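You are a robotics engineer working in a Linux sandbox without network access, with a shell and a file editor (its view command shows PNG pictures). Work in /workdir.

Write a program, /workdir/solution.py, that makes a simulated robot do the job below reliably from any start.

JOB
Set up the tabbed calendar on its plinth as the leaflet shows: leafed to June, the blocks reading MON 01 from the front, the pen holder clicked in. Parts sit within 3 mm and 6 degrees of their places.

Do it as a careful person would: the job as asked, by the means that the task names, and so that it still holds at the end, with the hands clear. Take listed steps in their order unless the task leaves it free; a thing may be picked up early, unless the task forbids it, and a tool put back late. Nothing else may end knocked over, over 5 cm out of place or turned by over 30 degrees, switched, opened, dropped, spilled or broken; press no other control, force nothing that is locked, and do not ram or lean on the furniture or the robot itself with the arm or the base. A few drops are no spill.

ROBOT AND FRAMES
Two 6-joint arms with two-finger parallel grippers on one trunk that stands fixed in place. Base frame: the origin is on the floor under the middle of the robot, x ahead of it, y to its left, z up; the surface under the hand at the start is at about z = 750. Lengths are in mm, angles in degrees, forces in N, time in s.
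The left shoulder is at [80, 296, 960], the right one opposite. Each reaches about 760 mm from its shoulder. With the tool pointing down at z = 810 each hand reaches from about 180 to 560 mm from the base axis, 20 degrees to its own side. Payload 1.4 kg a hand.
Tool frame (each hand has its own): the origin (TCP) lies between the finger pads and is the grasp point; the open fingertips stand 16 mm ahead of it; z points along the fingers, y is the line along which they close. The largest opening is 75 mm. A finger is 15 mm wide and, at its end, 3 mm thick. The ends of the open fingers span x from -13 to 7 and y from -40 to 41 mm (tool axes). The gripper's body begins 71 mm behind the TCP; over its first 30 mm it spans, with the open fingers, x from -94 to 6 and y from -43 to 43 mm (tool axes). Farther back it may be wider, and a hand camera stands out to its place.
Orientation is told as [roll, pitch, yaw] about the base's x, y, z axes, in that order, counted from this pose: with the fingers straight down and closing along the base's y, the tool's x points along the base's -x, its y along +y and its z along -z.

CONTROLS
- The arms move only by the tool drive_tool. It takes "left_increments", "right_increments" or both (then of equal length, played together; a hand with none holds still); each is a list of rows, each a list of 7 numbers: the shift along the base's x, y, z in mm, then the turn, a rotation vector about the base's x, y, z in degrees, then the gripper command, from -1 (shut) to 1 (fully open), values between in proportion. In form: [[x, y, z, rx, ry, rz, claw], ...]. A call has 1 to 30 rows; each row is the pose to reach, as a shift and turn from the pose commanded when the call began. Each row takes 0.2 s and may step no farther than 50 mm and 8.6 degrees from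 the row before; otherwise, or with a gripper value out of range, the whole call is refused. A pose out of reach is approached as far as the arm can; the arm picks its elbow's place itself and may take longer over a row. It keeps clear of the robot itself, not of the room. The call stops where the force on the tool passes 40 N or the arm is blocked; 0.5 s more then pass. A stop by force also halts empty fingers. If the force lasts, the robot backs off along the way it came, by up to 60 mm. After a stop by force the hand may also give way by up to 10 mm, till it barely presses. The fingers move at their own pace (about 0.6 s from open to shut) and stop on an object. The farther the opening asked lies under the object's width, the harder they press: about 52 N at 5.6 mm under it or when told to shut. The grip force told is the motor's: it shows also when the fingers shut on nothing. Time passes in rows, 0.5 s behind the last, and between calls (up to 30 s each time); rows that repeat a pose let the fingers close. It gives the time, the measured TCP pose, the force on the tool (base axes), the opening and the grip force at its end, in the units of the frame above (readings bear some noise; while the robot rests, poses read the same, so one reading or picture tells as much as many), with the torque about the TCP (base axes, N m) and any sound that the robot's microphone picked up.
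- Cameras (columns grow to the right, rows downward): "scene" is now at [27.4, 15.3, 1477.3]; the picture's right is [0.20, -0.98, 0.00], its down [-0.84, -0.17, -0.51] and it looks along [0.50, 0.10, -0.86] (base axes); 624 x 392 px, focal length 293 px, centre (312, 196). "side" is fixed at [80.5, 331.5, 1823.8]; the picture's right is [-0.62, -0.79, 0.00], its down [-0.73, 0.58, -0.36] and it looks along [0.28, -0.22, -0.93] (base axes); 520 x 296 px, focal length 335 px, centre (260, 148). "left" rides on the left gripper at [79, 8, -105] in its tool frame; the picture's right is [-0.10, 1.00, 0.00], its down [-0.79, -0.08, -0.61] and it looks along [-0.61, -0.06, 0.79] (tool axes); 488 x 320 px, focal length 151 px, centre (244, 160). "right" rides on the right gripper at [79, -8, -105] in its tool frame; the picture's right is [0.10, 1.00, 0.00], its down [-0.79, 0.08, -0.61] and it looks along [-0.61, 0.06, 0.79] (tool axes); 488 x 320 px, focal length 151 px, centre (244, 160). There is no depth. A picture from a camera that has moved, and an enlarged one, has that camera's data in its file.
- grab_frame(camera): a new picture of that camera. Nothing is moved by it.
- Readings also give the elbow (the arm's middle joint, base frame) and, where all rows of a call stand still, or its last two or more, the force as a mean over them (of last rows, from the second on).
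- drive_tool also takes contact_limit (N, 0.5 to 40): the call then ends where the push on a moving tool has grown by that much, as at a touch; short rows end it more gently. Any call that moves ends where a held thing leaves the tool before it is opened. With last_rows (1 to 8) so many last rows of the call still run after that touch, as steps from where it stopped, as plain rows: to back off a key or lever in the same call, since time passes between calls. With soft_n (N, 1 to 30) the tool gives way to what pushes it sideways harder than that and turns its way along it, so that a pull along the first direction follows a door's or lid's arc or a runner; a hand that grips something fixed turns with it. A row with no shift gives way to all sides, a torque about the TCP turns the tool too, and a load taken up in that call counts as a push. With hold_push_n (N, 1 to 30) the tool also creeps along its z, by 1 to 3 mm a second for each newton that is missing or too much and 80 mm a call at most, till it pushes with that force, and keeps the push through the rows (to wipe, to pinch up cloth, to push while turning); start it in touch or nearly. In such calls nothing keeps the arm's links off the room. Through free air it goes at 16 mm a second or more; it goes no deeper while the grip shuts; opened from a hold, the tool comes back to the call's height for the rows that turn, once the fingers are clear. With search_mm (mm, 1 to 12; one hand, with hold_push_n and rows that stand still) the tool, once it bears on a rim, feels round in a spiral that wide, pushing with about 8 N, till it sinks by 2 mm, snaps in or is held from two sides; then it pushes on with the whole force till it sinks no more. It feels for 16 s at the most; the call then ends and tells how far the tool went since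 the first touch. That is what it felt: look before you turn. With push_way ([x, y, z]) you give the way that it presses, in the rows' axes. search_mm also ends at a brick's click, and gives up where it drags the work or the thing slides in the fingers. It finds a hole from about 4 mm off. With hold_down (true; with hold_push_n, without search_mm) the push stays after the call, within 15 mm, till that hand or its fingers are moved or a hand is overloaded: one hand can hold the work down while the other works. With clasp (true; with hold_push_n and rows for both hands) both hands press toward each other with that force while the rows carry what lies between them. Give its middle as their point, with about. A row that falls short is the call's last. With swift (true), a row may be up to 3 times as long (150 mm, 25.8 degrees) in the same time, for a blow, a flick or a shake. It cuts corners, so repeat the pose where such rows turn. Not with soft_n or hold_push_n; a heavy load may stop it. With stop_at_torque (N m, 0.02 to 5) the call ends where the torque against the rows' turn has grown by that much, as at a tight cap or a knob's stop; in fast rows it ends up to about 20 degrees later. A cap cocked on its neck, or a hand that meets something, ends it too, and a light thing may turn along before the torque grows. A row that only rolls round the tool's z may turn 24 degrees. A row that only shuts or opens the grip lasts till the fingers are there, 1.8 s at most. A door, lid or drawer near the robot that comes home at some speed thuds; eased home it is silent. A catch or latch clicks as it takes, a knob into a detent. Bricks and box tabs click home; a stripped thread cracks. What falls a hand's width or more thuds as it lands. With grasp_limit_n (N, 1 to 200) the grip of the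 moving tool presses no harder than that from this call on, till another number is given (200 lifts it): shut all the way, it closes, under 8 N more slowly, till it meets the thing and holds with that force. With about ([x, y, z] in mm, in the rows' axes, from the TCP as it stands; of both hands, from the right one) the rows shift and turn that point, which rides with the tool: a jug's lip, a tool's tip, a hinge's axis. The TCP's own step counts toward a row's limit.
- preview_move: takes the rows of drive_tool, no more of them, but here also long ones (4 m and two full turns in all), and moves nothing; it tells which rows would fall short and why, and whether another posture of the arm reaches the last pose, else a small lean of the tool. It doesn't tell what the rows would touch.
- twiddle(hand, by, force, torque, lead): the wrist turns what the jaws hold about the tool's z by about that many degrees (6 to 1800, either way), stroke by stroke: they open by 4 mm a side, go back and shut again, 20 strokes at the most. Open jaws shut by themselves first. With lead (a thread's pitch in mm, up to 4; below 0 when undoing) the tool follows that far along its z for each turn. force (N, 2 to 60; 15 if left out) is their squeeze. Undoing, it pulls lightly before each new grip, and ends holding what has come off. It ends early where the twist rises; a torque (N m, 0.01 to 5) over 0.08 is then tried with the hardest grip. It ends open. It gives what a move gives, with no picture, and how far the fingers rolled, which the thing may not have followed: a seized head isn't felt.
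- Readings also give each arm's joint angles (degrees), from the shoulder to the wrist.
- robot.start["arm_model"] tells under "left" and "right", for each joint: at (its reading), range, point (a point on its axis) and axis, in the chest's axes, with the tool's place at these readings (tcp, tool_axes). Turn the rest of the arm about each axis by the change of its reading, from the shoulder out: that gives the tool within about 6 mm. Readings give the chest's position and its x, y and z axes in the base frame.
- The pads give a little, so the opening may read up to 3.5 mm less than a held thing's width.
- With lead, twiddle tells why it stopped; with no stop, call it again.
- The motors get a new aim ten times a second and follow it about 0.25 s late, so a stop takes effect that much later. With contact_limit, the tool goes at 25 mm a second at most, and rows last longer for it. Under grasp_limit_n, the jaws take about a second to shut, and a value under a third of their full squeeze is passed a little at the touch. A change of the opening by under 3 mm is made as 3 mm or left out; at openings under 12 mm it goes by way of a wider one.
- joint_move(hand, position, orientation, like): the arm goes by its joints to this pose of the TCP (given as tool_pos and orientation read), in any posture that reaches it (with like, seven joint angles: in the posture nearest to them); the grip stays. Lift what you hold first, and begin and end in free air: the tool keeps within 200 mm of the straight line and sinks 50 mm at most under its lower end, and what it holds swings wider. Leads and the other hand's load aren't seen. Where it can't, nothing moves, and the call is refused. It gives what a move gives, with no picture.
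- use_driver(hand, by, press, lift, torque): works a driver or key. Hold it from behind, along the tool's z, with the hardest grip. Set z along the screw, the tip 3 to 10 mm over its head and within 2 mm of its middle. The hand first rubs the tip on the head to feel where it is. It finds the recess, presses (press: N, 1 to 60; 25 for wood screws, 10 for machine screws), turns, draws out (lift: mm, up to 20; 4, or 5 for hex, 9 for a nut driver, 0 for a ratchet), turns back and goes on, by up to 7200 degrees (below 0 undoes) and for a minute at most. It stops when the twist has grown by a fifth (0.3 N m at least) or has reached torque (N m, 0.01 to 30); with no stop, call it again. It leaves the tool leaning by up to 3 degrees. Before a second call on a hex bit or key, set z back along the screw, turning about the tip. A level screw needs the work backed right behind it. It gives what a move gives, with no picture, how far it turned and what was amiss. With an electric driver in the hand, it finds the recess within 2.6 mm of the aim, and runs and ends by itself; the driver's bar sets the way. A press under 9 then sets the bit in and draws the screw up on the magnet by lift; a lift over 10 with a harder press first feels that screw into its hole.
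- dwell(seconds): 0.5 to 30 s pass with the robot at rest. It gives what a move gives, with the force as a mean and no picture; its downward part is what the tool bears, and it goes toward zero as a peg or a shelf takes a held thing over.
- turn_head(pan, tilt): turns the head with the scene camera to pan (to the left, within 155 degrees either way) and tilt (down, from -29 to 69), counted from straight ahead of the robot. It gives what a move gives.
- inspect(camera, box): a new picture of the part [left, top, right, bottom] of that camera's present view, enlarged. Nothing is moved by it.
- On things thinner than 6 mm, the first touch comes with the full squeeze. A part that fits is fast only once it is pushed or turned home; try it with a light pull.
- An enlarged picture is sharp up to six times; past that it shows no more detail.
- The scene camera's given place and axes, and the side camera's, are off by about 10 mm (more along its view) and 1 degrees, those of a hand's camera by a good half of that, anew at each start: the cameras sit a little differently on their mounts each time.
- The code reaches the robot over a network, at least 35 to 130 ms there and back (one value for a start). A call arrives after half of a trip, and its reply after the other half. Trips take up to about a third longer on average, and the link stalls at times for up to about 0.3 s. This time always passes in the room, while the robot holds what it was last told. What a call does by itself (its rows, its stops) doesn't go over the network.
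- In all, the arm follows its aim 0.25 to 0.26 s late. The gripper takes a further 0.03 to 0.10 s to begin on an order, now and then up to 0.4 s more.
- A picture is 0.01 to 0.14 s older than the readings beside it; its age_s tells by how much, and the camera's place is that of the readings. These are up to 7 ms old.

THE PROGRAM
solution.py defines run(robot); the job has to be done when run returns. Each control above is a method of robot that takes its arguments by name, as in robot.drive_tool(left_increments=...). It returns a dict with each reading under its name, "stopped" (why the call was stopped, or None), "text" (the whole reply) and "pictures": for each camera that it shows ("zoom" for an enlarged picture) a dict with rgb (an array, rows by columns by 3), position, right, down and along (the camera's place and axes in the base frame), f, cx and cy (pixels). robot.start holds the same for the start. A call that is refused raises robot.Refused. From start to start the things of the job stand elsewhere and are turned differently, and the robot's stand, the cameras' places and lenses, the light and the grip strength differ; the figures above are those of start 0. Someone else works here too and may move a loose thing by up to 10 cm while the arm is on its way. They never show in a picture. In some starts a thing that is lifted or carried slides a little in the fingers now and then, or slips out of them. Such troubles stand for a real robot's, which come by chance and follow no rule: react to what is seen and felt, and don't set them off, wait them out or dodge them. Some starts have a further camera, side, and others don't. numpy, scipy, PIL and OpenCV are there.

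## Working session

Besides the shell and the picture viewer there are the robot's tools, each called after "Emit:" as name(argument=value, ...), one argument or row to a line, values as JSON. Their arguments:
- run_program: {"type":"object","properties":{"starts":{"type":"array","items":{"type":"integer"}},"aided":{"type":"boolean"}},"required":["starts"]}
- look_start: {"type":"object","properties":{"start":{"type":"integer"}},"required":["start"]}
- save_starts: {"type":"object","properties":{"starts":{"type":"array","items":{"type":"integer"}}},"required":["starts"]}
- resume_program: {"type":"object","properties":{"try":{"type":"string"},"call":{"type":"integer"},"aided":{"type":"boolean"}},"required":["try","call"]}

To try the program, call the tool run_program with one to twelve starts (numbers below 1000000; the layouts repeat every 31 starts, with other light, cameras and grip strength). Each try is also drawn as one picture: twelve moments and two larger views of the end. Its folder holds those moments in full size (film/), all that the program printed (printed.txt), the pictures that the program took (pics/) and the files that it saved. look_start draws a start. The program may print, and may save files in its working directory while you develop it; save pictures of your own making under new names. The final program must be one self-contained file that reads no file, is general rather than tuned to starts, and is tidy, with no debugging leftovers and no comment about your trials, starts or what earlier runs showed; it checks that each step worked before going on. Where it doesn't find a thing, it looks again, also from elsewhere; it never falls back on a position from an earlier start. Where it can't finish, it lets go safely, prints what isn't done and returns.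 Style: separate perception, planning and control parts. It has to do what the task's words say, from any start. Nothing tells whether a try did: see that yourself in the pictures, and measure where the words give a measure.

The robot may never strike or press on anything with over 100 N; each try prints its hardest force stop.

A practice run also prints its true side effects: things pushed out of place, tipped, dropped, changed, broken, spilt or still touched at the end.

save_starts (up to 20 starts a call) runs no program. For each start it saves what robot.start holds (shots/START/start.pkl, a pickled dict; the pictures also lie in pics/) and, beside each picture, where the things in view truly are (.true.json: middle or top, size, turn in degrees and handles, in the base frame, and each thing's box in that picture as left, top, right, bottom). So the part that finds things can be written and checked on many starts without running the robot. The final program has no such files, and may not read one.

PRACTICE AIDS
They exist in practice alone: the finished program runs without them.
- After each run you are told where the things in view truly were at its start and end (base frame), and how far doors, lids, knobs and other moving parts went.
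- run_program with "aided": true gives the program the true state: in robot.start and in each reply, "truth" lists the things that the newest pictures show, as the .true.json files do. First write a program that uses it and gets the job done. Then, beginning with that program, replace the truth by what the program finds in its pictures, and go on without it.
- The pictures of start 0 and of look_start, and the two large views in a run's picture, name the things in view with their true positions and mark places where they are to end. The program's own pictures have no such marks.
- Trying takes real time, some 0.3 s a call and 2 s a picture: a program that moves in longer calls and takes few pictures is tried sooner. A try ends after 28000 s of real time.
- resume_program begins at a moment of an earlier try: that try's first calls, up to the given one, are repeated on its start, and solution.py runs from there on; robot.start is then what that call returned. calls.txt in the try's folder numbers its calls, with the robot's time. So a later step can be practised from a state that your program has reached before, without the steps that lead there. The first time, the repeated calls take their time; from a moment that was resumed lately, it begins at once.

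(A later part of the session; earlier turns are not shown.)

```bash
cd /workdir; cat src/parts.py src/arms.py
```

```text
from vision import *
# ======================================================================
# The parts: their sizes, and edge models of them
# ======================================================================
PAD_TOP = 755.0
PLINTH_TOP = 773.0

# Plinth frame: origin in the middle of its top, x to its right, y to its back.
PLINTH_LOW, PLINTH_HIGH = np.array([-162.5, -90, -18]), np.array([162.5, 90, 0])
PLINTH_CORNERS = box_corners(PLINTH_LOW, PLINTH_HIGH)
RECESS_DEPTH = 5.0
GROOVES = np.array([[-17.6, -8.1, 0], [-17.6, 72.0, 0]])
GROOVE_SIZE = np.array([268.8, 11.6])
POCKETS = {"weekday": np.array([-79.6, -62.4, 0]), "white": np.array([-22.7, -62.4, 0]),
           "red": np.array([18.3, -62.4, 0])}
HOLE = np.array([134.1, -53.4, 0])

# Block frames: origin in the middle, z up; the weekday block reads MON from -y.
BLOCK_SIZES = {"weekday": np.array([62.0, 30, 30]), "white": np.full(3, 30.0), "red": np.full(3, 30.0)}

# Calendar frame: origin in the middle of the ring axis, x to the right, y from foot to rings,
# z out of the front page.
HALF_WIDTH, FOOT, PAGE_FOOT = 109.0, -171.4, -138.5
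TAB_END, TAB_PITCH, TAB_HEIGHT = 133.0, 21.43, 20.1
EAR_END, EAR_TOP = 128.5, -144.5
FRONT_FACE, BACK_FACE = -1.8, -7.0
HINGE, SPREAD = np.array([0, -8, -4.4]), 27.7
CALENDAR_BOX = ([-TAB_END, FOOT, BACK_FACE], [TAB_END, 7, 5])
BACK_BOARD_BOX = ([-TAB_END, FOOT - HINGE[1], -8], [TAB_END, 0, 1])
BACK_BOARD = offset(*HINGE) @ pose(rx(SPREAD))
STANDING = offset(*GROOVES[0] - [0, 0.2, RECESS_DEPTH]) @ pose(rx(90 - SPREAD / 2)) @ offset(0, -FOOT, 3)
TENT_CORNERS = np.r_[box_corners(*CALENDAR_BOX), transform(BACK_BOARD, box_corners(*BACK_BOARD_BOX))]
JUNE = 5
TAB_COLOURS = np.array([[48, 98, 175], [118, 68, 160], [52, 142, 92],
                        [205, 168, 42], [215, 105, 52], [178, 48, 55]], float)

# Holder, pen and rack frames: origin in the middle of the underside, z up.
SHAPES = {"plinth": [(PLINTH_LOW, PLINTH_HIGH)], "calendar": [CALENDAR_BOX],
          "riser": [([-80, -140, -45], [80, -25, BACK_FACE - 1])],
          "rack": [([-55, -25, 0], [55, 25, 34])],
          "holder": [([-12, -12, 0], [12, 12, 14]), ([-9, -9, 14], [9, 9, 56])],
          "pen": [([-5, -5, 0], [5, 5, 134])],
          **{name: [(-size / 2, size / 2)] for name, size in BLOCK_SIZES.items()}}

RACK_PLACES = {"holder": offset(-28, 0, 24), "pen": offset(30, 0, 5)}
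SUNK_LENGTHS = {("holder", "rack"): 10, ("holder", "plinth"): 10, ("pen", "rack"): 36, ("pen", "plinth"): 50}

# Where the loose parts are to end, in the plinth's frame.
SEATS = {**{name: offset(*pocket + 9.3 * Z) for name, pocket in POCKETS.items()},
         "holder": offset(*HOLE - 10 * Z), "pen": offset(*HOLE + 6 * Z)}

PAD_LOW, PAD_HIGH = np.array([-430.0, -160, -5]), np.array([430.0, 160, 0])
PATCHES = {"pad": Patch([0, 0, 0], [860, 320], [-0.135, -0.045, -0.55], [0.06, 0.07, 0.3]),
           "plinth": Patch([0, 0, 0], [325, 180], [0.23, -0.15, -0.7], [0.08, 0.09, 0.35]),
           "calendar": Patch([0, -155, 0], [218, 33], [-0.35, 0.45, -0.8], [0.14, 0.14, 0.3]),
           "rack": Patch([0, 0, 26], [110, 54], [0.19, -0.34, -0.45], [0.08, 0.1, 0.35]),
           "weekday": Patch([0, 0, 7], [62, 36], [-0.045, 0.06, -1.35], [0.06, 0.06, 0.35]),
           "white": Patch([0, 0, 15], [28, 28], [-0.03, 0.045, 0.25], [0.05, 0.05, 0.14]),
           "red": Patch([0, 0, 8], [32, 32], [0.9, 0, -0.8], [0.25, 0.15, 0.4])}

WOOD_TINT = unit([1, -1, 0])
BOARD_TINT = unit([-1, -0.2, 1.2])


def chroma(colour):
    return unit(colour - np.mean(colour, -1, keepdims=True))


def add_recess(edges, centre, size):
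    """The rim of a rectangular recess, and the foot of each wall that can be seen."""
    corners = centre + np.array([[-1, -1, 0], [1, -1, 0], [1, 1, 0], [-1, 1, 0]]) * np.r_[size, 0] / 2
    for k, wall in enumerate((Y, -X, -Y, X)):
        a, b = corners[k], corners[(k + 1) % 4]
        sunk = 2.2 * wall - 4.7 * Z
        edges.line(a, b, (Z, wall), wall - Z, DARKER, trim=1.5)
        edges.line(a, b, (Z, -wall), wall, DARKER, trim=1.5)
        edges.line(a + sunk, b + sunk, (wall - 0.15 * Z, (size[1 - k % 2] - 2) * Z - 5 * wall), Z, DARKER, trim=2.5)


def plinth_edges(piece):
    edges = Edges(piece).box(PLINTH_LOW, PLINTH_HIGH, WOOD_TINT, crease=DARKER)
    for groove in GROOVES:
        add_recess(edges, groove, GROOVE_SIZE)
    for name, pocket in POCKETS.items():
        add_recess(edges, pocket, BLOCK_SIZES[name][:2] + [3.5, 4.2])
    return edges.add(Edges().ring(-0.8, 5.5, DARKER, count=10), offset(*HOLE))


def page_height(month, y):
    return 1 + (3.7 - 0.42 * month) * y / PAGE_FOOT


def tab_corners(month):
    """The corners of a month's tab (January is 0) while its leaf lies on the front board."""
    side = 1 - 2 * (month % 2)
    low = PAGE_FOOT + month // 2 * TAB_PITCH
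    corners = np.array([[HALF_WIDTH, low, 0], [TAB_END, low, 0],
                        [TAB_END, low + TAB_HEIGHT, 0], [HALF_WIDTH, low + TAB_HEIGHT, 0]]) * [side, 1, 1]
    corners[:, 2] = page_height(month, corners[:, 1])
    return corners


def calendar_edges(first_month=0):
    """The front of the calendar, with the leaves from this month on."""
    edges = Edges(15)
    span = np.array([-X, X]) * HALF_WIDTH
    edges.line(*span + [0, FOOT, FRONT_FACE], (Z, Y), Y, BOARD_TINT)
    edges.line(*span + [0, FOOT, FRONT_FACE], (Z, -Y), Y, BOARD_TINT)
    if first_month == 0:
        edges.rim(span + Z, Z, -Y, LIGHTER)
        edges.rim(span + [0, -74.7, 3.0], Z, Y, LIGHTER)
        edges.rim([[-100, -99.6, 3.7], [-3, -99.6, 3.7]], Z, -Y, LIGHTER)
        edges.rim([[1, -86.0, 3.3], [105, -86.0, 3.3]], Z, -Y, LIGHTER)
    for month in range(first_month, 12):
        corners = tab_corners(month)
        for k in range(4):
            a, b = corners[k], corners[(k + 1) % 4]
            edges.rim([a, b], Z, unit(corners.mean(0) - (a + b) / 2), chroma(TAB_COLOURS[month % 6]))
    return edges


def tab_square(month):
    corners = tab_corners(month)
    return pose(rx(-1.5), corners.mean(0) + np.sign(corners[0, 0]) * X)


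def printed_calendar(view, frame, month):
    """The calendar's front at this month, with the print that a view shows of its tabs and its page."""
    tabs = [tab_square(each) for each in range(month, 12)]
    page = [pose(rx(-1.5), [x, y, page_height(month, y)]) for x in range(-96, 97, 16) for y in range(-126, -15, 15)]
    squares = np.array(tabs + page)
    patterns = flat_pictures(view, frame @ squares, Prints.HALF)
    grain = [cv2.cornerMinEigenVal(pattern.mean(-1), 13)[Prints.HALF, Prints.HALF] for pattern in patterns[len(tabs):]]
    chosen = [*range(len(tabs)), *len(tabs) + np.argsort(grain)[-45:]]
    model = calendar_edges(month)
    model.prints = Prints(squares[chosen], [patterns[k] for k in chosen])
    return model


def tab_shows(view, prints, frame, month):
    """Whether a month's tab, with its colour and its name, lies in front."""
    tab = prints[month:month + 1]
    likeness = max((found[2] for found in tab.matches(view, frame, 2)), default=0)
    colour = flat_pictures(view, frame @ tab.squares, Prints.HALF)[0].mean((0, 1))
    return likeness > 0.6 and chroma(colour) @ chroma(tab.patterns[0].mean((0, 1))) > 0.85


# Letters as strokes between the points of a 9 x 9 grid. A face is given by its turn from the
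# block's top, its text, the height and middle of that text, and each letter's middle and width.
STROKES = {"0": "30 11 04 17 38 58 77 84 71 50 30", "1": "06 48 40,00 80", "2": "06 17 38 58 77 86 75 22 00 80",
           "3": "07 38 58 87 86 54 34,54 83 81 50 30 01", "5": "78 18 04 35 55 84 82 71 50 30 01",
           "7": "08 88 87 54 30", "M": "00 08 18 40 78 88 80", "N": "00 08 80 88", "T": "08 88,48 40",
           "U": "08 03 11 30 50 71 83 88", "E": "88 08 00 80,04 74", "W": "08 20 48 60 88",
           "D": "00 08 48 77 84 71 40 00", "O": "30 11 04 17 38 58 77 84 71 50 30"}
SIDES = [rz(90 * k) @ rx(90) for k in range(4)]
FACES = {"weekday": [(SIDES[0], "MON", 13.6, 2.0, [(-14.7, 13.5), (0.7, 13.7), (15.6, 11.7)]),
                     (np.eye(3), "TUE", 15.6, 2.4, [(-15.4, 13.2), (-0.6, 13.0), (15.1, 12.5)]),
                     (SIDES[2], "WED", 13.6, 2.0, [(-13.7, 18.5), (1.9, 10.7), (14.9, 11.0)])],
         **{name: [(side, digit, 17.0, 2.2, [(0, 12)]) for side, digit in zip(SIDES, digits)]
            for name, digits in (("white", "0123"), ("red", "1257"))}}
BLOCK_COLOURS = {"weekday": np.array([30.0, 30, 32]), "white": np.array([210.0, 208, 200]), "red": np.array([170.0, 40, 42])}
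BLOCK_TINTS = {"weekday": DARKER, "white": PLAIN, "red": chroma(BLOCK_COLOURS["red"])}


def block_lettering(name):
    ink = np.full(3, 25.0 if name == "white" else 210.0) - BLOCK_COLOURS[name]
    squares, patterns = [], []
    for rotation, text, height, level, places in FACES[name]:
        face = np.zeros((8 * 31, 8 * 63), np.float32)
        for letter, (middle, width) in zip(text, places):
            for stroke in STROKES[letter].split(","):
                points = np.array([[int(x), int(y)] for x, y in stroke.split()]) / 8 - 0.5
                points = points * [width - 3, height - 3] + [31.5 + middle, 15.5 + level]
                cv2.polylines(face, [np.int32(8 * points)], False, 1, 24)
        face = cv2.GaussianBlur(cv2.resize(face, (63, 31), interpolation=cv2.INTER_AREA), (0, 0), 0.8)
        for x in (round(middle) for middle, _ in places):
            squares.append(pose(rotation) @ offset(x, 2, 15))
            patterns.append(np.float32(face[8:27, 22 + x:41 + x, None] * ink))
    return Prints(squares, patterns)


def block_symmetries(name):
    """The turns that leave a block's outline as it is; no turn comes first."""
    turns = sorted(Rotation.create_group("O").as_matrix().round(), key=np.trace, reverse=True)
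    return [pose(each) for each in turns if np.allclose(np.abs(each) @ BLOCK_SIZES[name], BLOCK_SIZES[name])]


def locate_block(view, name, guess, doubt, floor):
    """Fits a block's outline above the height floor, and reads from its lettering which way it lies.

    Gives the fit, and how strongly the lettering speaks for it: 0.2 is a clear reading.
    """
    lettering = BLOCK_LETTERING[name]
    frame = locate(view, EDGES[name].above(guess, floor), guess, doubt).frame
    scores = [sum(max(likeness - 0.55, -0.25) * min(facing / 0.3, 1)
                  for _, _, likeness, facing in lettering.matches(view, frame @ each, 1))
              for each in BLOCK_SYMMETRIES[name]]
    best = int(np.argmax(scores)) if max(scores) > scores[0] + 0.1 and max(scores) > 0.1 else 0
    guess, frame = (each @ BLOCK_SYMMETRIES[name][best] for each in (guess, frame))
    sources = [(view, EDGES[name].above(guess, floor)), (view, lettering)]
    return fit_pose(sources, guess, doubt, (1.5, 1), frame), scores[best]


def holder_edges():
    edges = Edges(8).tube(16, 54, 9.1, PLAIN).ring(55.6, 9.1, PLAIN).ring(53, 6.0, DARKER, count=12)
    return edges.ring(12, 12, PLAIN, facing=X + 0.3 * Z)


def pen_edges():
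    edges = Edges(10).tube(12, 59, 4.8, DARKER).tube(66, 126, 5, DARKER).ring(134, 3.3, DARKER, facing=Z - X, count=8)
    for height, side in ((60, Z), (65, -Z)):
        edges.ring(height, 5.1, unit([1, 0.7, 0]), facing=X, side=side, count=12)
    return edges


# Tool frame. The outline of the finger on the +y side, with y counted from its pad.
FINGER_INNER = np.array([[-10.3, 0.8, 13.8], [-18.0, 0.8, 5.8], [-24.5, 0.8, -3.2],
                         [-31.6, 0.8, -15.2], [-39.3, 0.8, -27.2], [-43.0, 0.8, -33.2]])
FINGER_OUTER = np.array([[4.4, 2.5, 14.8], [4.4, 4.0, 6.8], [4.3, 5.9, -3.2], [4.6, 7.5, -13.2],
                         [4.9, 11.5, -23.2], [4.8, 15.8, -33.2], [4.7, 20.1, -43.2]])
FINGER_HULL = np.array([[5, 0, 16], [-11, 0, 16], [5, 3, 16], [5, 8, -13], [5, 28, -60],
                        [5, 0, -60], [-25, 0, -3], [-60, 0, -58], [-60, 28, -60]], float)
FINGERTIP = np.array([-3.0, 0, 16])


def finger_points(points, side, opening):
    return (points + [0, opening / 2, 0]) * [1, side, 1]


def finger_edges(opening):
    edges = Edges(6)
    for side in (1, -1):
        edges.rim(finger_points(FINGER_INNER, side, opening), [3, 0, -4], side * Y, DARKER, trim=0.3)
        edges.rim(finger_points(FINGER_OUTER, side, opening), [3, 0, -4], -side * Y, DARKER, trim=0.3)
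    return edges


EDGES = {"plinth": plinth_edges(14), "calendar": calendar_edges(0), "holder": holder_edges(), "pen": pen_edges(),
         "rack": Edges(10).box(*SHAPES["rack"][0], unit([1, 0.3, -1.2]), crease=DARKER),
         **{name: Edges(6).box(0.3 - size / 2, size / 2 - 0.3, BLOCK_TINTS[name]) for name, size in BLOCK_SIZES.items()}}
FINE_PLINTH_EDGES = plinth_edges(7)
BLOCK_LETTERING = {name: block_lettering(name) for name in BLOCK_SIZES}
BLOCK_SYMMETRIES = {name: block_symmetries(name) for name in BLOCK_SIZES}
PAD_EDGES = Edges(25).box(PAD_LOW, PAD_HIGH, unit([-1, -0.7, -0.9]), crease=DARKER)
from parts import *
# ======================================================================
# Control: kinematics, and a hand that makes up for friction and offsets
# ======================================================================
ROW_MM, ROW_DEGREES = 44.0, 7.6
FULL_OPENING = 75.0
FINE = (0.7, 0.7, 1.0, 1.0, 1.0, 0.7)


class Chain:
    """The kinematics of one arm."""

    MOVING = [0, 1, 3, 4, 5, 6]
    STRAIGHT_ELBOW = 26.0

    def __init__(self, model, chest):
        self.rest = np.array(model["at"])[self.MOVING]
        self.low, self.high = np.array(model["range"])[self.MOVING].T
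        self.points = transform(chest, np.array(model["point"])[self.MOVING])
        self.axes = unit(np.array(model["axis"])[self.MOVING] @ chest[:3, :3].T)
        self.tool = chest @ pose(nearest_rotation(np.array(model["tool_axes"]).T), model["tcp"])
        self.skews = np.cross(np.eye(3), self.axes[:, None])
        self.squares = self.skews @ self.skews

    def links(self, joints):
        """The tool's pose, and a point on each joint's axis with that axis."""
        angles = np.radians(joints - self.rest)[:, None, None]
        turns = np.eye(3) + np.sin(angles) * self.skews + (1 - np.cos(angles)) * self.squares
        rotation, shift, points, axes = np.eye(3), np.zeros(3), np.zeros((6, 3)), np.zeros((6, 3))
        for k in range(6):
            points[k], axes[k] = rotation @ self.points[k] + shift, rotation @ self.axes[k]
            rotation = rotation @ turns[k]
            shift = points[k] - rotation @ self.points[k]
        return pose(rotation, shift) @ self.tool, points, axes

    def forward(self, joints):
        return self.links(joints)[0]

    def jacobian(self, joints, point):
        """How a point that rides on the tool shifts and turns for a degree of each joint."""
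        _, points, axes = self.links(joints)
        return np.r_[np.radians(np.cross(axes, point - points)).T, axes.T]

    def solve(self, goal, seed):
        """The joint angles nearest to this pose, and by how many mm they miss it."""
        joints = np.array(seed, float)
        for _ in range(30):
            tool, points, axes = self.links(joints)
            miss = difference(goal, tool) * [1, 1, 1, 3, 3, 3]
            if length(miss) < 0.02:
                break
            slope = np.r_[np.radians(np.cross(axes, tool[:3, 3] - points)).T, 3 * axes.T]
            step = np.linalg.solve(slope.T @ slope + 0.02 * np.eye(6), slope.T @ miss)
            moved = np.clip(joints + step * min(1, 25 / np.abs(step).max()), self.low, self.high)
            if length(moved - joints) < 0.002:
                break
            joints = moved
        return joints, length(miss)

    def room(self, joints):
        """Degrees to the nearest end of a joint's range, or to an elbow too straight to be steered well."""
        return float(min(*(joints - self.low), *(self.high - joints), joints[2] - self.STRAIGHT_ELBOW))

    def telling_part(self, joints, change):
        """A change of the joints without the part that hardly moves the tool."""
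        slope = self.jacobian(joints, place_of(self.forward(joints))) * np.repeat([1, 4], 3)[:, None]
        return np.linalg.solve(slope.T @ slope + 2 * np.eye(6), slope.T @ slope @ change)


class Link:
    """The robot, its newest readings, and all that it has heard."""

    def __init__(self, robot):
        self.robot = robot
        self.readings, self.sounds = dict(robot.start), ""

    def call(self, control, **arguments):
        reply = getattr(self.robot, control)(**arguments)
        self.readings.update(reply)
        self.sounds += str(reply.get("heard", ""))
        return reply

    def picture(self, camera, box=None):
        if box is None:
            return self.call("grab_frame", camera=camera)["pictures"][camera]
        return self.call("inspect", camera=camera, box=[int(edge) for edge in box])["pictures"]["zoom"]


class Hand:
    """One arm. Poses are true ones: the motors' readings corrected by the offsets learnt so far."""

    DEAD_BAND = np.array([0.33, 0.75, 0.6, 0.45, 0.45, 0.55])
    RIPPLE = np.array([0.07, 0.15, 0.15, 0.14, 0.14, 0.15])
    STIFFNESS = np.array([80.0, 80, 80, 10, 10, 10])
    POSE_NOISE = np.array([1.5, 1.5, 1.5, 0.3, 0.3, 0.3])
    OFFSET_DOUBT = np.array([1.2, 0.7, 0.8, 3.5, 2.5, 3.5, 18, 14, 8])

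    def __init__(self, link, name):
        self.link, self.name = link, name
        readings = link.readings
        chest = pose(nearest_rotation(np.array(readings["chest axes"]).T), readings["chest position"])
        self.chain = Chain(readings["arm_model"][name], chest)
        self.aim = self.motor_pose()
        self.claw = float(np.clip(2 * self.opening / FULL_OPENING - 1, -1, 1))
        self.leads = np.array([-self.DEAD_BAND, self.DEAD_BAND])
        self.forget_offsets()
        self.halted = None

    def forget_offsets(self):
        self.offsets, self.offset_spread = np.zeros(9), np.diag(self.OFFSET_DOUBT ** 2)

    def reading(self, key):
        return np.array(self.link.readings[f"{self.name}_{key}"], float)

    @property
    def opening(self):
        return float(self.reading("gripper_width"))

    def motor_pose(self):
        rotation = Rotation.from_euler("xyz", self.reading("orientation"), degrees=True).as_matrix()
        return pose(rotation @ TOOL_DOWN, self.reading("tool_pos"))

    @property
    def joints(self):
        return self.chain.solve(self.motor_pose(), self.reading("joint angles")[Chain.MOVING])[0]

    def pose_at(self, joints):
        return shifted(self.chain.forward(joints + self.offsets[:6]), self.offsets[6:])

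    @property
    def pose(self):
        return self.pose_at(self.joints)

    def joints_for(self, goal, seed=None):
        """The motor angles for a true pose, or None if it is out of reach."""
        goal = shifted(goal, -self.offsets[6:])
        for start in (seed, self.chain.rest):
            if start is not None:
                joints, miss = self.chain.solve(goal, start)
                if miss < 0.5:
                    return joints - self.offsets[:6]
        return None

    def room_at(self, goal):
        joints = self.joints_for(goal)
        return -90.0 if joints is None else self.chain.room(joints)

    def offset_slope(self, joints, point):
        return np.c_[self.chain.jacobian(joints, point - self.offsets[6:]), np.eye(6, 3)]

    def spread_at(self, joints, point):
        """The covariance of the pose of a point that rides on the tool."""
        slope = self.offset_slope(joints, point)
        return slope @ self.offset_spread @ slope.T + np.diag(np.square(self.POSE_NOISE))

    def doubt_at(self, point):
        """How far off a thing at this point may seem to the hand: three shifts and three turns."""
        return np.sqrt(np.diag(self.spread_at(self.joints, point))) + np.repeat([2.5, 0.7], 3)

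    def learn_offsets(self, seen, known):
        """Corrects the offsets from the pose at which a part with a known pose was seen."""
        joints, tool = self.joints, self.pose
        slope = self.offset_slope(joints, place_of(tool))
        gain = self.offset_spread @ slope.T @ np.linalg.inv(self.spread_at(joints, place_of(tool)))
        self.offsets += gain @ difference(known @ inverse(seen) @ tool, tool)
        self.offset_spread -= gain @ slope @ self.offset_spread

    def send(self, aims, **options):
        """Drives the motors through these poses. Tells whether the last one was commanded."""
        rows, self.halted = [], None
        for aim in aims:
            before = rows[-1] if rows else self.aim
            step = difference(aim, before)
            count = int(max(length(step[:3]) / 49, length(step[3:]) / 8.4)) + 1
            rows += [nudged(before, step * (k + 1) / count) for k in range(count)]
        for first in range(0, len(rows), 18):
            part = rows[first:first + 18]
            increments = [[*map(float, difference(row, self.aim)), self.claw] for row in part]
            reply = self.link.call("drive_tool", **{f"{self.name}_increments": increments}, **options)
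            self.halted = reply["stopped"] or next((key for key in reply if "out of reach" in key), None)
            self.aim = self.motor_pose() if self.halted else part[-1]
            if self.halted:
                return False
        return True

    def follow(self, path, learn=True, **options):
        """Takes the joints along a path, each commanded ahead by the lead that its friction needs."""
        at, aims = self.joints, []
        for joints in path:
            way = np.clip((joints - at) / 0.08, -1, 1)
            lead = self.leads.mean(0) + way * (self.leads[1] - self.leads[0]) / 2
            aims.append(self.chain.forward(np.clip(joints + lead, self.chain.low + 0.3, self.chain.high - 0.3)))
            at = joints
        done = self.send(aims, **options)
        if done and learn:
            miss = np.clip(self.chain.telling_part(at, at - self.joints) * np.abs(way), -4, 4)
            own = np.clip(miss, -0.3, 0.3)
            self.leads += miss - own + 0.2 * own
            self.leads[(way > 0).astype(int), np.arange(6)] += 0.35 * own
            half = np.clip((self.leads[1] - self.leads[0]) / 2, 0.5 * self.DEAD_BAND, 1.8 * self.DEAD_BAND)
            self.leads = self.leads.mean(0) + [-half, half]
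        return done

    def path_through(self, poses, pace=1.0):
        """Joint angles along straight lines through these poses, or None if one is out of reach."""
        path, before = [self.joints], self.pose
        for goal in poses:
            step = difference(goal, before)
            count = int(max(length(step[:3]) / ROW_MM, length(step[3:]) / ROW_DEGREES) / pace) + 1
            for k in range(count):
                path.append(self.joints_for(nudged(before, step * (k + 1) / count), path[-1]))
                if path[-1] is None:
                    return None
            before = goal
        return path[1:]

    def path_over(self, stops, pace=1.0):
        """Joint angles along straight lines in joint space, eased at the ends of each."""
        path = [self.joints]
        for end in stops:
            start = path[-1]
            knots = [self.chain.forward(joints) for joints in np.linspace(start, end, 9)]
            steps = np.array([difference(b, a) for a, b in zip(knots, knots[1:])])
            rows = 8 * max(np.linalg.norm(steps[:, :3], axis=1).max() / ROW_MM,
                           np.linalg.norm(steps[:, 3:], axis=1).max() / ROW_DEGREES) / pace
            speeds = np.r_[0.5, np.ones(int(rows)), 0.5]
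            path += [start + (end - start) * share for share in np.cumsum(speeds) / speeds.sum()]
        return path[1:]

    def glide(self, *poses, pace=1.0, **options):
        path = self.path_through(poses, pace)
        return path is not None and self.follow(path, **options)

    def swing(self, goal, pace=1.0, **options):
        end = self.joints_for(goal, self.joints)
        return end is not None and self.follow(self.path_over([end], pace), **options)

    def settle(self, goal, point=None, within=FINE, tries=7):
        """Brings a point of the tool frame to its place, moving only the joints that help.

        within gives the error to put up with: three shifts and three turns, in the base axes.
        """
        carried = offset(*(FINGERTIP if point is None else point))
        weights = 1 / np.array(within, float)
        for attempt in range(tries + 1):
            joints = self.joints
            at = self.pose_at(joints) @ carried
            miss = difference(goal @ carried, at) * weights
            if np.abs(miss).max() < 1 or attempt == tries:
                break
            if np.abs(miss).max() > 8:
                moved = self.glide(goal, pace=0.4)
            else:
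                slope = self.chain.jacobian(joints, place_of(at) - self.offsets[6:]) * weights[:, None]
                moved = self.follow([joints + self.steadiest_step(slope, miss)])
            if not moved:
                return False
        return bool(np.abs(miss).max() < 2)

    def steadiest_step(self, slope, miss):
        """The joint step that leaves the least error, given that each joint moved adds its ripple."""
        ripple = (slope ** 2).sum(0) * self.RIPPLE ** 2
        options = []
        for used in list(itertools.product((0.0, 1.0), repeat=6))[1:]:
            part = slope * used
            step = np.linalg.solve(part.T @ part + 0.01 * np.eye(6), part.T @ miss)
            options.append((length(miss - part @ step) ** 2 + ripple @ used, step))
        return min(options, key=lambda option: option[0])[1]

    def lean(self, shift, rows=1):
        """Commands the hand that much farther, so that it presses on what it touches."""
        return self.send([shifted(self.aim, np.multiply(shift, (k + 1) / rows)) for k in range(rows)])

    def press(self, goal, force):
        """Commands each joint past a pose by as much as it gives under this force (N) on the TCP."""
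        joints = self.joints_for(goal, self.joints)
        slope = self.chain.jacobian(joints, place_of(self.chain.forward(joints)))[:3]
        give = np.degrees(np.degrees(slope.T @ force) / 1000 / self.STIFFNESS)
        give += self.leads.mean(0) + np.clip(give / 0.2, -1, 1) * self.DEAD_BAND
        return self.send([self.chain.forward(joints + give)] * 2)

    def relax(self):
        """Commands the hand to where it is, so that it does not spring away when it lets go."""
        self.leads = np.array([-self.DEAD_BAND, self.DEAD_BAND])
        return self.send([self.motor_pose()])

    def open_to(self, opening, **options):
        self.claw = float(np.clip(2 * opening / FULL_OPENING - 1, -1, 1))
        return self.send([self.aim], **options)
```

```bash
cd /workdir; cat src/eyes.py src/room.py
```

```text
from arms import *
# ======================================================================
# Perception: the cameras
# ======================================================================


def given_camera(picture):
    axes = np.column_stack([picture["right"], picture["down"], picture["along"]])
    return pose(nearest_rotation(axes), picture["position"])


class Camera:
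    """A camera whose pose is kept more exactly than its pictures tell."""

    def __init__(self, link, name):
        self.link, self.name = link, name
        self.lens = link.robot.start["pictures"][name]
        self.pose = given_camera(self.lens)

    def turn(self, pan, tilt):
        """Turns the head. Gives the new view."""
        self.link.call("turn_head", pan=pan, tilt=tilt)
        self.lens = self.link.picture(self.name)
        self.pose = given_camera(self.lens)
        return View(self.lens, self.pose)

    def scale_at(self, point):
        return View(self.lens, self.pose).scale_at(point)

    def doubt_at(self, point):
        """How far off a thing at this point may seem: three shifts and three turns."""
        return np.array([1, 1, 0.3, 0.1, 0.1, 0.4])

    def look(self, points=None, margin=6):
        """A new view; with points, one enlarged on them."""
        camera, box = self.pose, None
        if points is not None:
            whole = View(self.lens, camera)
            pixels = whole.project(points)
            low, high = (np.clip(corner, 0, whole.size) for corner in (pixels.min(0) - margin, pixels.max(0) + margin))
            half = np.maximum(high - low, whole.size / 6) / 2
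            middle = np.clip((low + high) / 2, half, whole.size - half)
            box = np.r_[middle - half, middle + half] if (2 * half < 0.9 * whole.size).all() else None
        return View(self.link.picture(self.name, box), camera)

    def look_for(self, model, guess, doubt, hidden=()):
        """A view of where a part may be. hidden lists the bodies that block the view, by their corners."""
        corners = transform(guess, model.ends[:, 0])
        view = self.look(corners, 4 + 2 * max(doubt[:3]) * self.scale_at(corners.mean(0)))
        for points in hidden:
            view.hide(points)
        return view

    def sight(self, model, guess, doubt, least, hidden=()):
        """The pose of a part near the guessed one, or None if less than the least share of it shows."""
        fit = locate(self.look_for(model, guess, doubt, hidden), model, guess, doubt, least + 0.1)
        return fit.frame if fit.support >= least and fit.count >= 16 else None


class HandCamera(Camera):
    """The camera on a hand. Its place on the hand is measured on the outline of the fingers."""

    def __init__(self, hand):
        self.link, self.name, self.hand = hand.link, hand.name, hand
        self.lens = self.link.robot.start["pictures"][self.name]
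        self.mount = inverse(hand.motor_pose()) @ given_camera(self.lens)

    @property
    def pose(self):
        return self.hand.pose @ self.mount

    def doubt_at(self, point):
        return self.hand.doubt_at(point)

    def aimed(self, rotation, target, distance, above=24.0):
        """The pose of a hand turned like this that shows a target so many degrees above its fingers."""
        sight = rotation @ self.mount[:3, :3] @ rx(above) @ Z
        return pose(rotation, target - distance * sight - rotation @ place_of(self.mount))

    def measure_mount(self):
        """Tells whether the fingers stood out well enough."""
        eye = offset(*place_of(self.mount))
        model = Edges().add(finger_edges(self.hand.opening), inverse(eye))
        view = Camera.look(self, transform(self.hand.pose @ eye, model.ends[:, 0]), margin=18)
        view.camera = self.mount
        fit = locate(view, model, eye, (5, 4, 5, 0.4, 0.4, 0.4), enough=0.85)
        if fit.support > 0.75:
            self.mount = eye @ inverse(fit.frame) @ self.mount
        return fit.support > 0.75

    def measure_grip(self, model, grip):
        """The hand's pose in the frame of the part that it holds, or None if that does not show there."""
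        doubt = (3, 0.6, 3, 0.6, 4, 0.6)
        view = self.look_for(model, self.hand.pose @ inverse(grip), doubt)
        view.camera = self.mount
        fit = locate(view, model, inverse(grip), doubt)
        return inverse(fit.frame) if fit.support > 0.45 else None

    def look(self, points=None, margin=6):
        view = super().look(points, margin)
        tool = self.hand.pose
        for side in (1, -1):
            view.hide(transform(tool, finger_points(FINGER_HULL, side, self.hand.opening)), 2)
        view.hide(transform(tool, box_corners([-60, -50, -90], [14, 50, -56])), 2)
        return view
from eyes import *
# ======================================================================
# Planning: what stands in the way, and routes round it
# ======================================================================
FINGER_SECTIONS = ((15, -10, 3), (6, -18, 4), (-3, -25, 6), (-14, -32, 8), (-25, -39, 12),
                   (-36, -47, 17), (-48, -62, 22))


def surface_balls(low, high, spacing):
    """Points on the faces of a box, as balls without a radius."""
    low, high = np.array(low, float), np.array(high, float)
    axes = [np.linspace(a, b, int(np.ceil((b - a) / spacing)) + 1) for a, b in zip(low, high)]
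    points = np.array(list(itertools.product(*axes)))
    points = points[((points == low) | (points == high)).any(1)]
    return np.c_[points, np.zeros(len(points))]


def rod_balls(a, b, radius, count):
    return np.c_[np.linspace(a, b, count), np.full(count, radius)]


def moved_balls(frame, balls):
    return np.c_[transform(frame, balls[:, :3]), balls[:, 3]]


def gap_between(some, others):
    return (cdist(some[:, :3], others[:, :3]) - some[:, 3:] - others[:, 3]).min()


FINGER_BALLS = np.concatenate([surface_balls([low, 0, z], [5, thick, z], 14) for z, low, thick in FINGER_SECTIONS])
PALM_BALLS = np.r_[surface_balls([-94, -43, -101], [6, 43, -60], 15),
                   rod_balls([-44, 0, -110], [-44, 0, -190], 31, 5)]


class Room:
    """Named groups of boxes that an arm has to keep clear of."""

    def __init__(self):
        self.groups = {}

    def add(self, name, frame, *boxes):
        self.groups.setdefault(name, []).extend(
            (frame @ offset(*np.add(low, high) / 2), np.subtract(high, low) / 2) for low, high in boxes)

    def put(self, name, frame, *boxes):
        self.remove(name)
        self.add(name, frame, *boxes)

    def remove(self, *names):
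        for name in names:
            self.groups.pop(name, None)

    def gaps(self, balls, ignore=()):
        """For each group, how near these balls (x, y, z, radius) come to it."""
        gaps = {}
        for name, boxes in self.groups.items():
            for frame, half in boxes if name not in ignore else ():
                beyond = np.abs((balls[:, :3] - frame[:3, 3]) @ frame[:3, :3]) - half
                apart = np.sqrt(np.square(np.maximum(beyond, 0)).sum(1)) + np.minimum(beyond.max(1), 0)
                gaps[name] = min(gaps.get(name, np.inf), (apart - balls[:, 3]).min())
        return gaps


TRUNK = Room()
TRUNK.put("robot", np.eye(4), ([-200, -433, 791], [170, 433, 855]), ([-100, -50, 0], [50, 50, 1600]),
          ([7, 247, 850], [113, 353, 1003]), ([7, -353, 850], [113, -247, 1003]))


class Pilot:
    """Plans one arm's moves so that it, and what it holds, keep clear of the room and the other arm."""

    def __init__(self, hand, camera, room):
        self.hand, self.camera, self.room = hand, camera, room
        self.other = None
        self.load = np.zeros((0, 4))

    def tool_balls(self, opening):
        eye = place_of(self.camera.mount)
        finger = FINGER_BALLS + [0, opening / 2, 0, 0]
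        return np.r_[self.load, finger, finger * [1, -1, 1, 1], PALM_BALLS,
                     rod_balls([-15, 0, -125], eye, 9, 8), [[*eye, 19]] * 3]

    def arm_balls(self, joints):
        """The tool's pose, and balls that cover the arm down to its wrist."""
        tool, points, axes = self.hand.chain.links(joints + self.hand.offsets[:6])
        elbow, wrist, heel = points[2], points[3], transform(tool, [-44, 0, -166])
        outward = unit(points[4] - heel)
        balls = np.r_[rod_balls(points[1], elbow, 45, 5), rod_balls(elbow, wrist, 44, 7),
                      rod_balls(wrist, wrist + 70 * outward, 36, 3), rod_balls(heel, heel + 72 * outward, 34, 4)]
        shift = self.hand.offsets[6:]
        return shifted(tool, shift), balls + [*shift, 0]

    def gaps(self, joints, opening=None, ignore=()):
        tool, arm = self.arm_balls(joints)
        fingers = self.tool_balls(self.hand.opening if opening is None else opening)
        balls = np.r_[moved_balls(tool, fingers), arm[5:]]
        gaps = self.room.gaps(balls, ignore)
        gaps.update(TRUNK.gaps(moved_balls(self.hand.chain.forward(joints) @ inverse(tool), balls)))
        gaps["upper arm"] = gap_between(arm[:5], balls[:len(fingers)]) - 8
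        if "other arm" not in ignore:
            gaps["other arm"] = gap_between(self.other.balls(), balls[::-3]) - 10
        return gaps

    def balls(self):
        """A rough cover of the whole arm as it stands."""
        tool, arm = self.arm_balls(self.hand.joints)
        return np.r_[arm, moved_balls(tool, self.tool_balls(self.hand.opening)[::-4])]

    def clearance(self, joints, opening=None, ignore=()):
        return min(self.gaps(joints, opening, ignore).values())

    def merit(self, poses, opening=None, ignore=(), spare=12.0, gap=15.0):
        """How well the arm can take these poses: 1 with all the joint range and room asked for, under 0 if not."""
        joints, worst = None, 1.0
        for goal in poses:
            joints = self.hand.joints_for(goal, joints)
            if joints is None:
                return -9.0
            worst = min(worst, (self.hand.chain.room(joints) - 3) / spare,
                        (self.clearance(joints, opening, ignore) - 2) / gap)
            if worst < 0:
                break
        return worst

    def best(self, options, poses_of=lambda goal: [goal], **terms):
        """The first of the options with full merit, else the one with the most; None if none will do."""
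        chosen, most = None, 0.0
        for option in options:
            merit = self.merit(poses_of(option), **terms)
            if merit > most:
                chosen, most = option, merit
            if most >= 1:
                break
        return chosen

    def viewpoint(self, target, eyes):
        """A free pose with the camera at one of these places, and the target just clear of the fingers."""
        options = []
        for eye in eyes:
            cameras = [pose(axes_from(target - eye, 0.01 * X - Z) @ rz(roll) @ rx(-26), eye) for roll in range(0, 360, 15)]
            options += sorted((camera @ inverse(self.camera.mount) for camera in cameras), key=self.hand.room_at)[:-7:-1]
        return self.best(options, spare=15, gap=28)

    def stretch_is_clear(self, start, end, needs, ignore):
        """Whether a straight joint move keeps a gap that grows from what is needed at its ends."""
        count = int(np.abs(end - start).max() / 3) + 2
        for share in sorted(np.linspace(0, 1, count + 1)[1:-1], key=lambda each: abs(each - 0.5)):
            need = min(needs[0] + 2 * share * count, needs[1] + 2 * (1 - share) * count, 22)
            if self.clearance(start + (end - start) * share, ignore=ignore) < need:
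                return False
        return True

    def route(self, goal, ignore=()):
        """Joint angles to pass through on a free way to this pose, or None."""
        start = self.hand.joints
        end = self.hand.joints_for(goal, start)
        if end is None:
            return None
        first, last = (min(self.clearance(joints, ignore=ignore), 22) - 4 for joints in (start, end))
        if self.stretch_is_clear(start, end, (first, last), ignore):
            return [end]
        for stops in self.detours(start, end):
            knots, needs = [start, *stops, end], [first] + [22] * len(stops) + [last]
            if all(self.hand.chain.room(stop) > 3 and self.clearance(stop, ignore=ignore) > 22 for stop in stops) \
                    and all(self.stretch_is_clear(*knots[k:k + 2], needs[k:k + 2], ignore) for k in range(len(stops) + 1)):
                return knots[1:]
        return None

    def detours(self, start, end):
        """Lists of stops between two postures, the shorter ways first."""
        chance = np.random.default_rng(0)
        for size in np.linspace(0.2, 1.0, 9):
            for count in (1, 2) * 12:
                stops = []
                for share in [chance.uniform(0.1, 0.9)] if count == 1 else [0.1, 0.9]:
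                    joints = start + (end - start) * share
                    tool = self.hand.pose_at(joints)
                    away = size * (chance.normal([-50, 0, 140], 60) - 60 * tool[:3, 2])
                    stops.append(self.hand.chain.solve(shifted(tool, away), joints)[0])
                yield stops

    def go(self, goal, pace=1.0, ignore=()):
        """Takes the hand to this pose through free air. Tells whether it got there."""
        stops = None if goal is None else self.route(goal, ignore)
        return stops is not None and self.hand.follow(self.hand.path_over(stops, pace))
```

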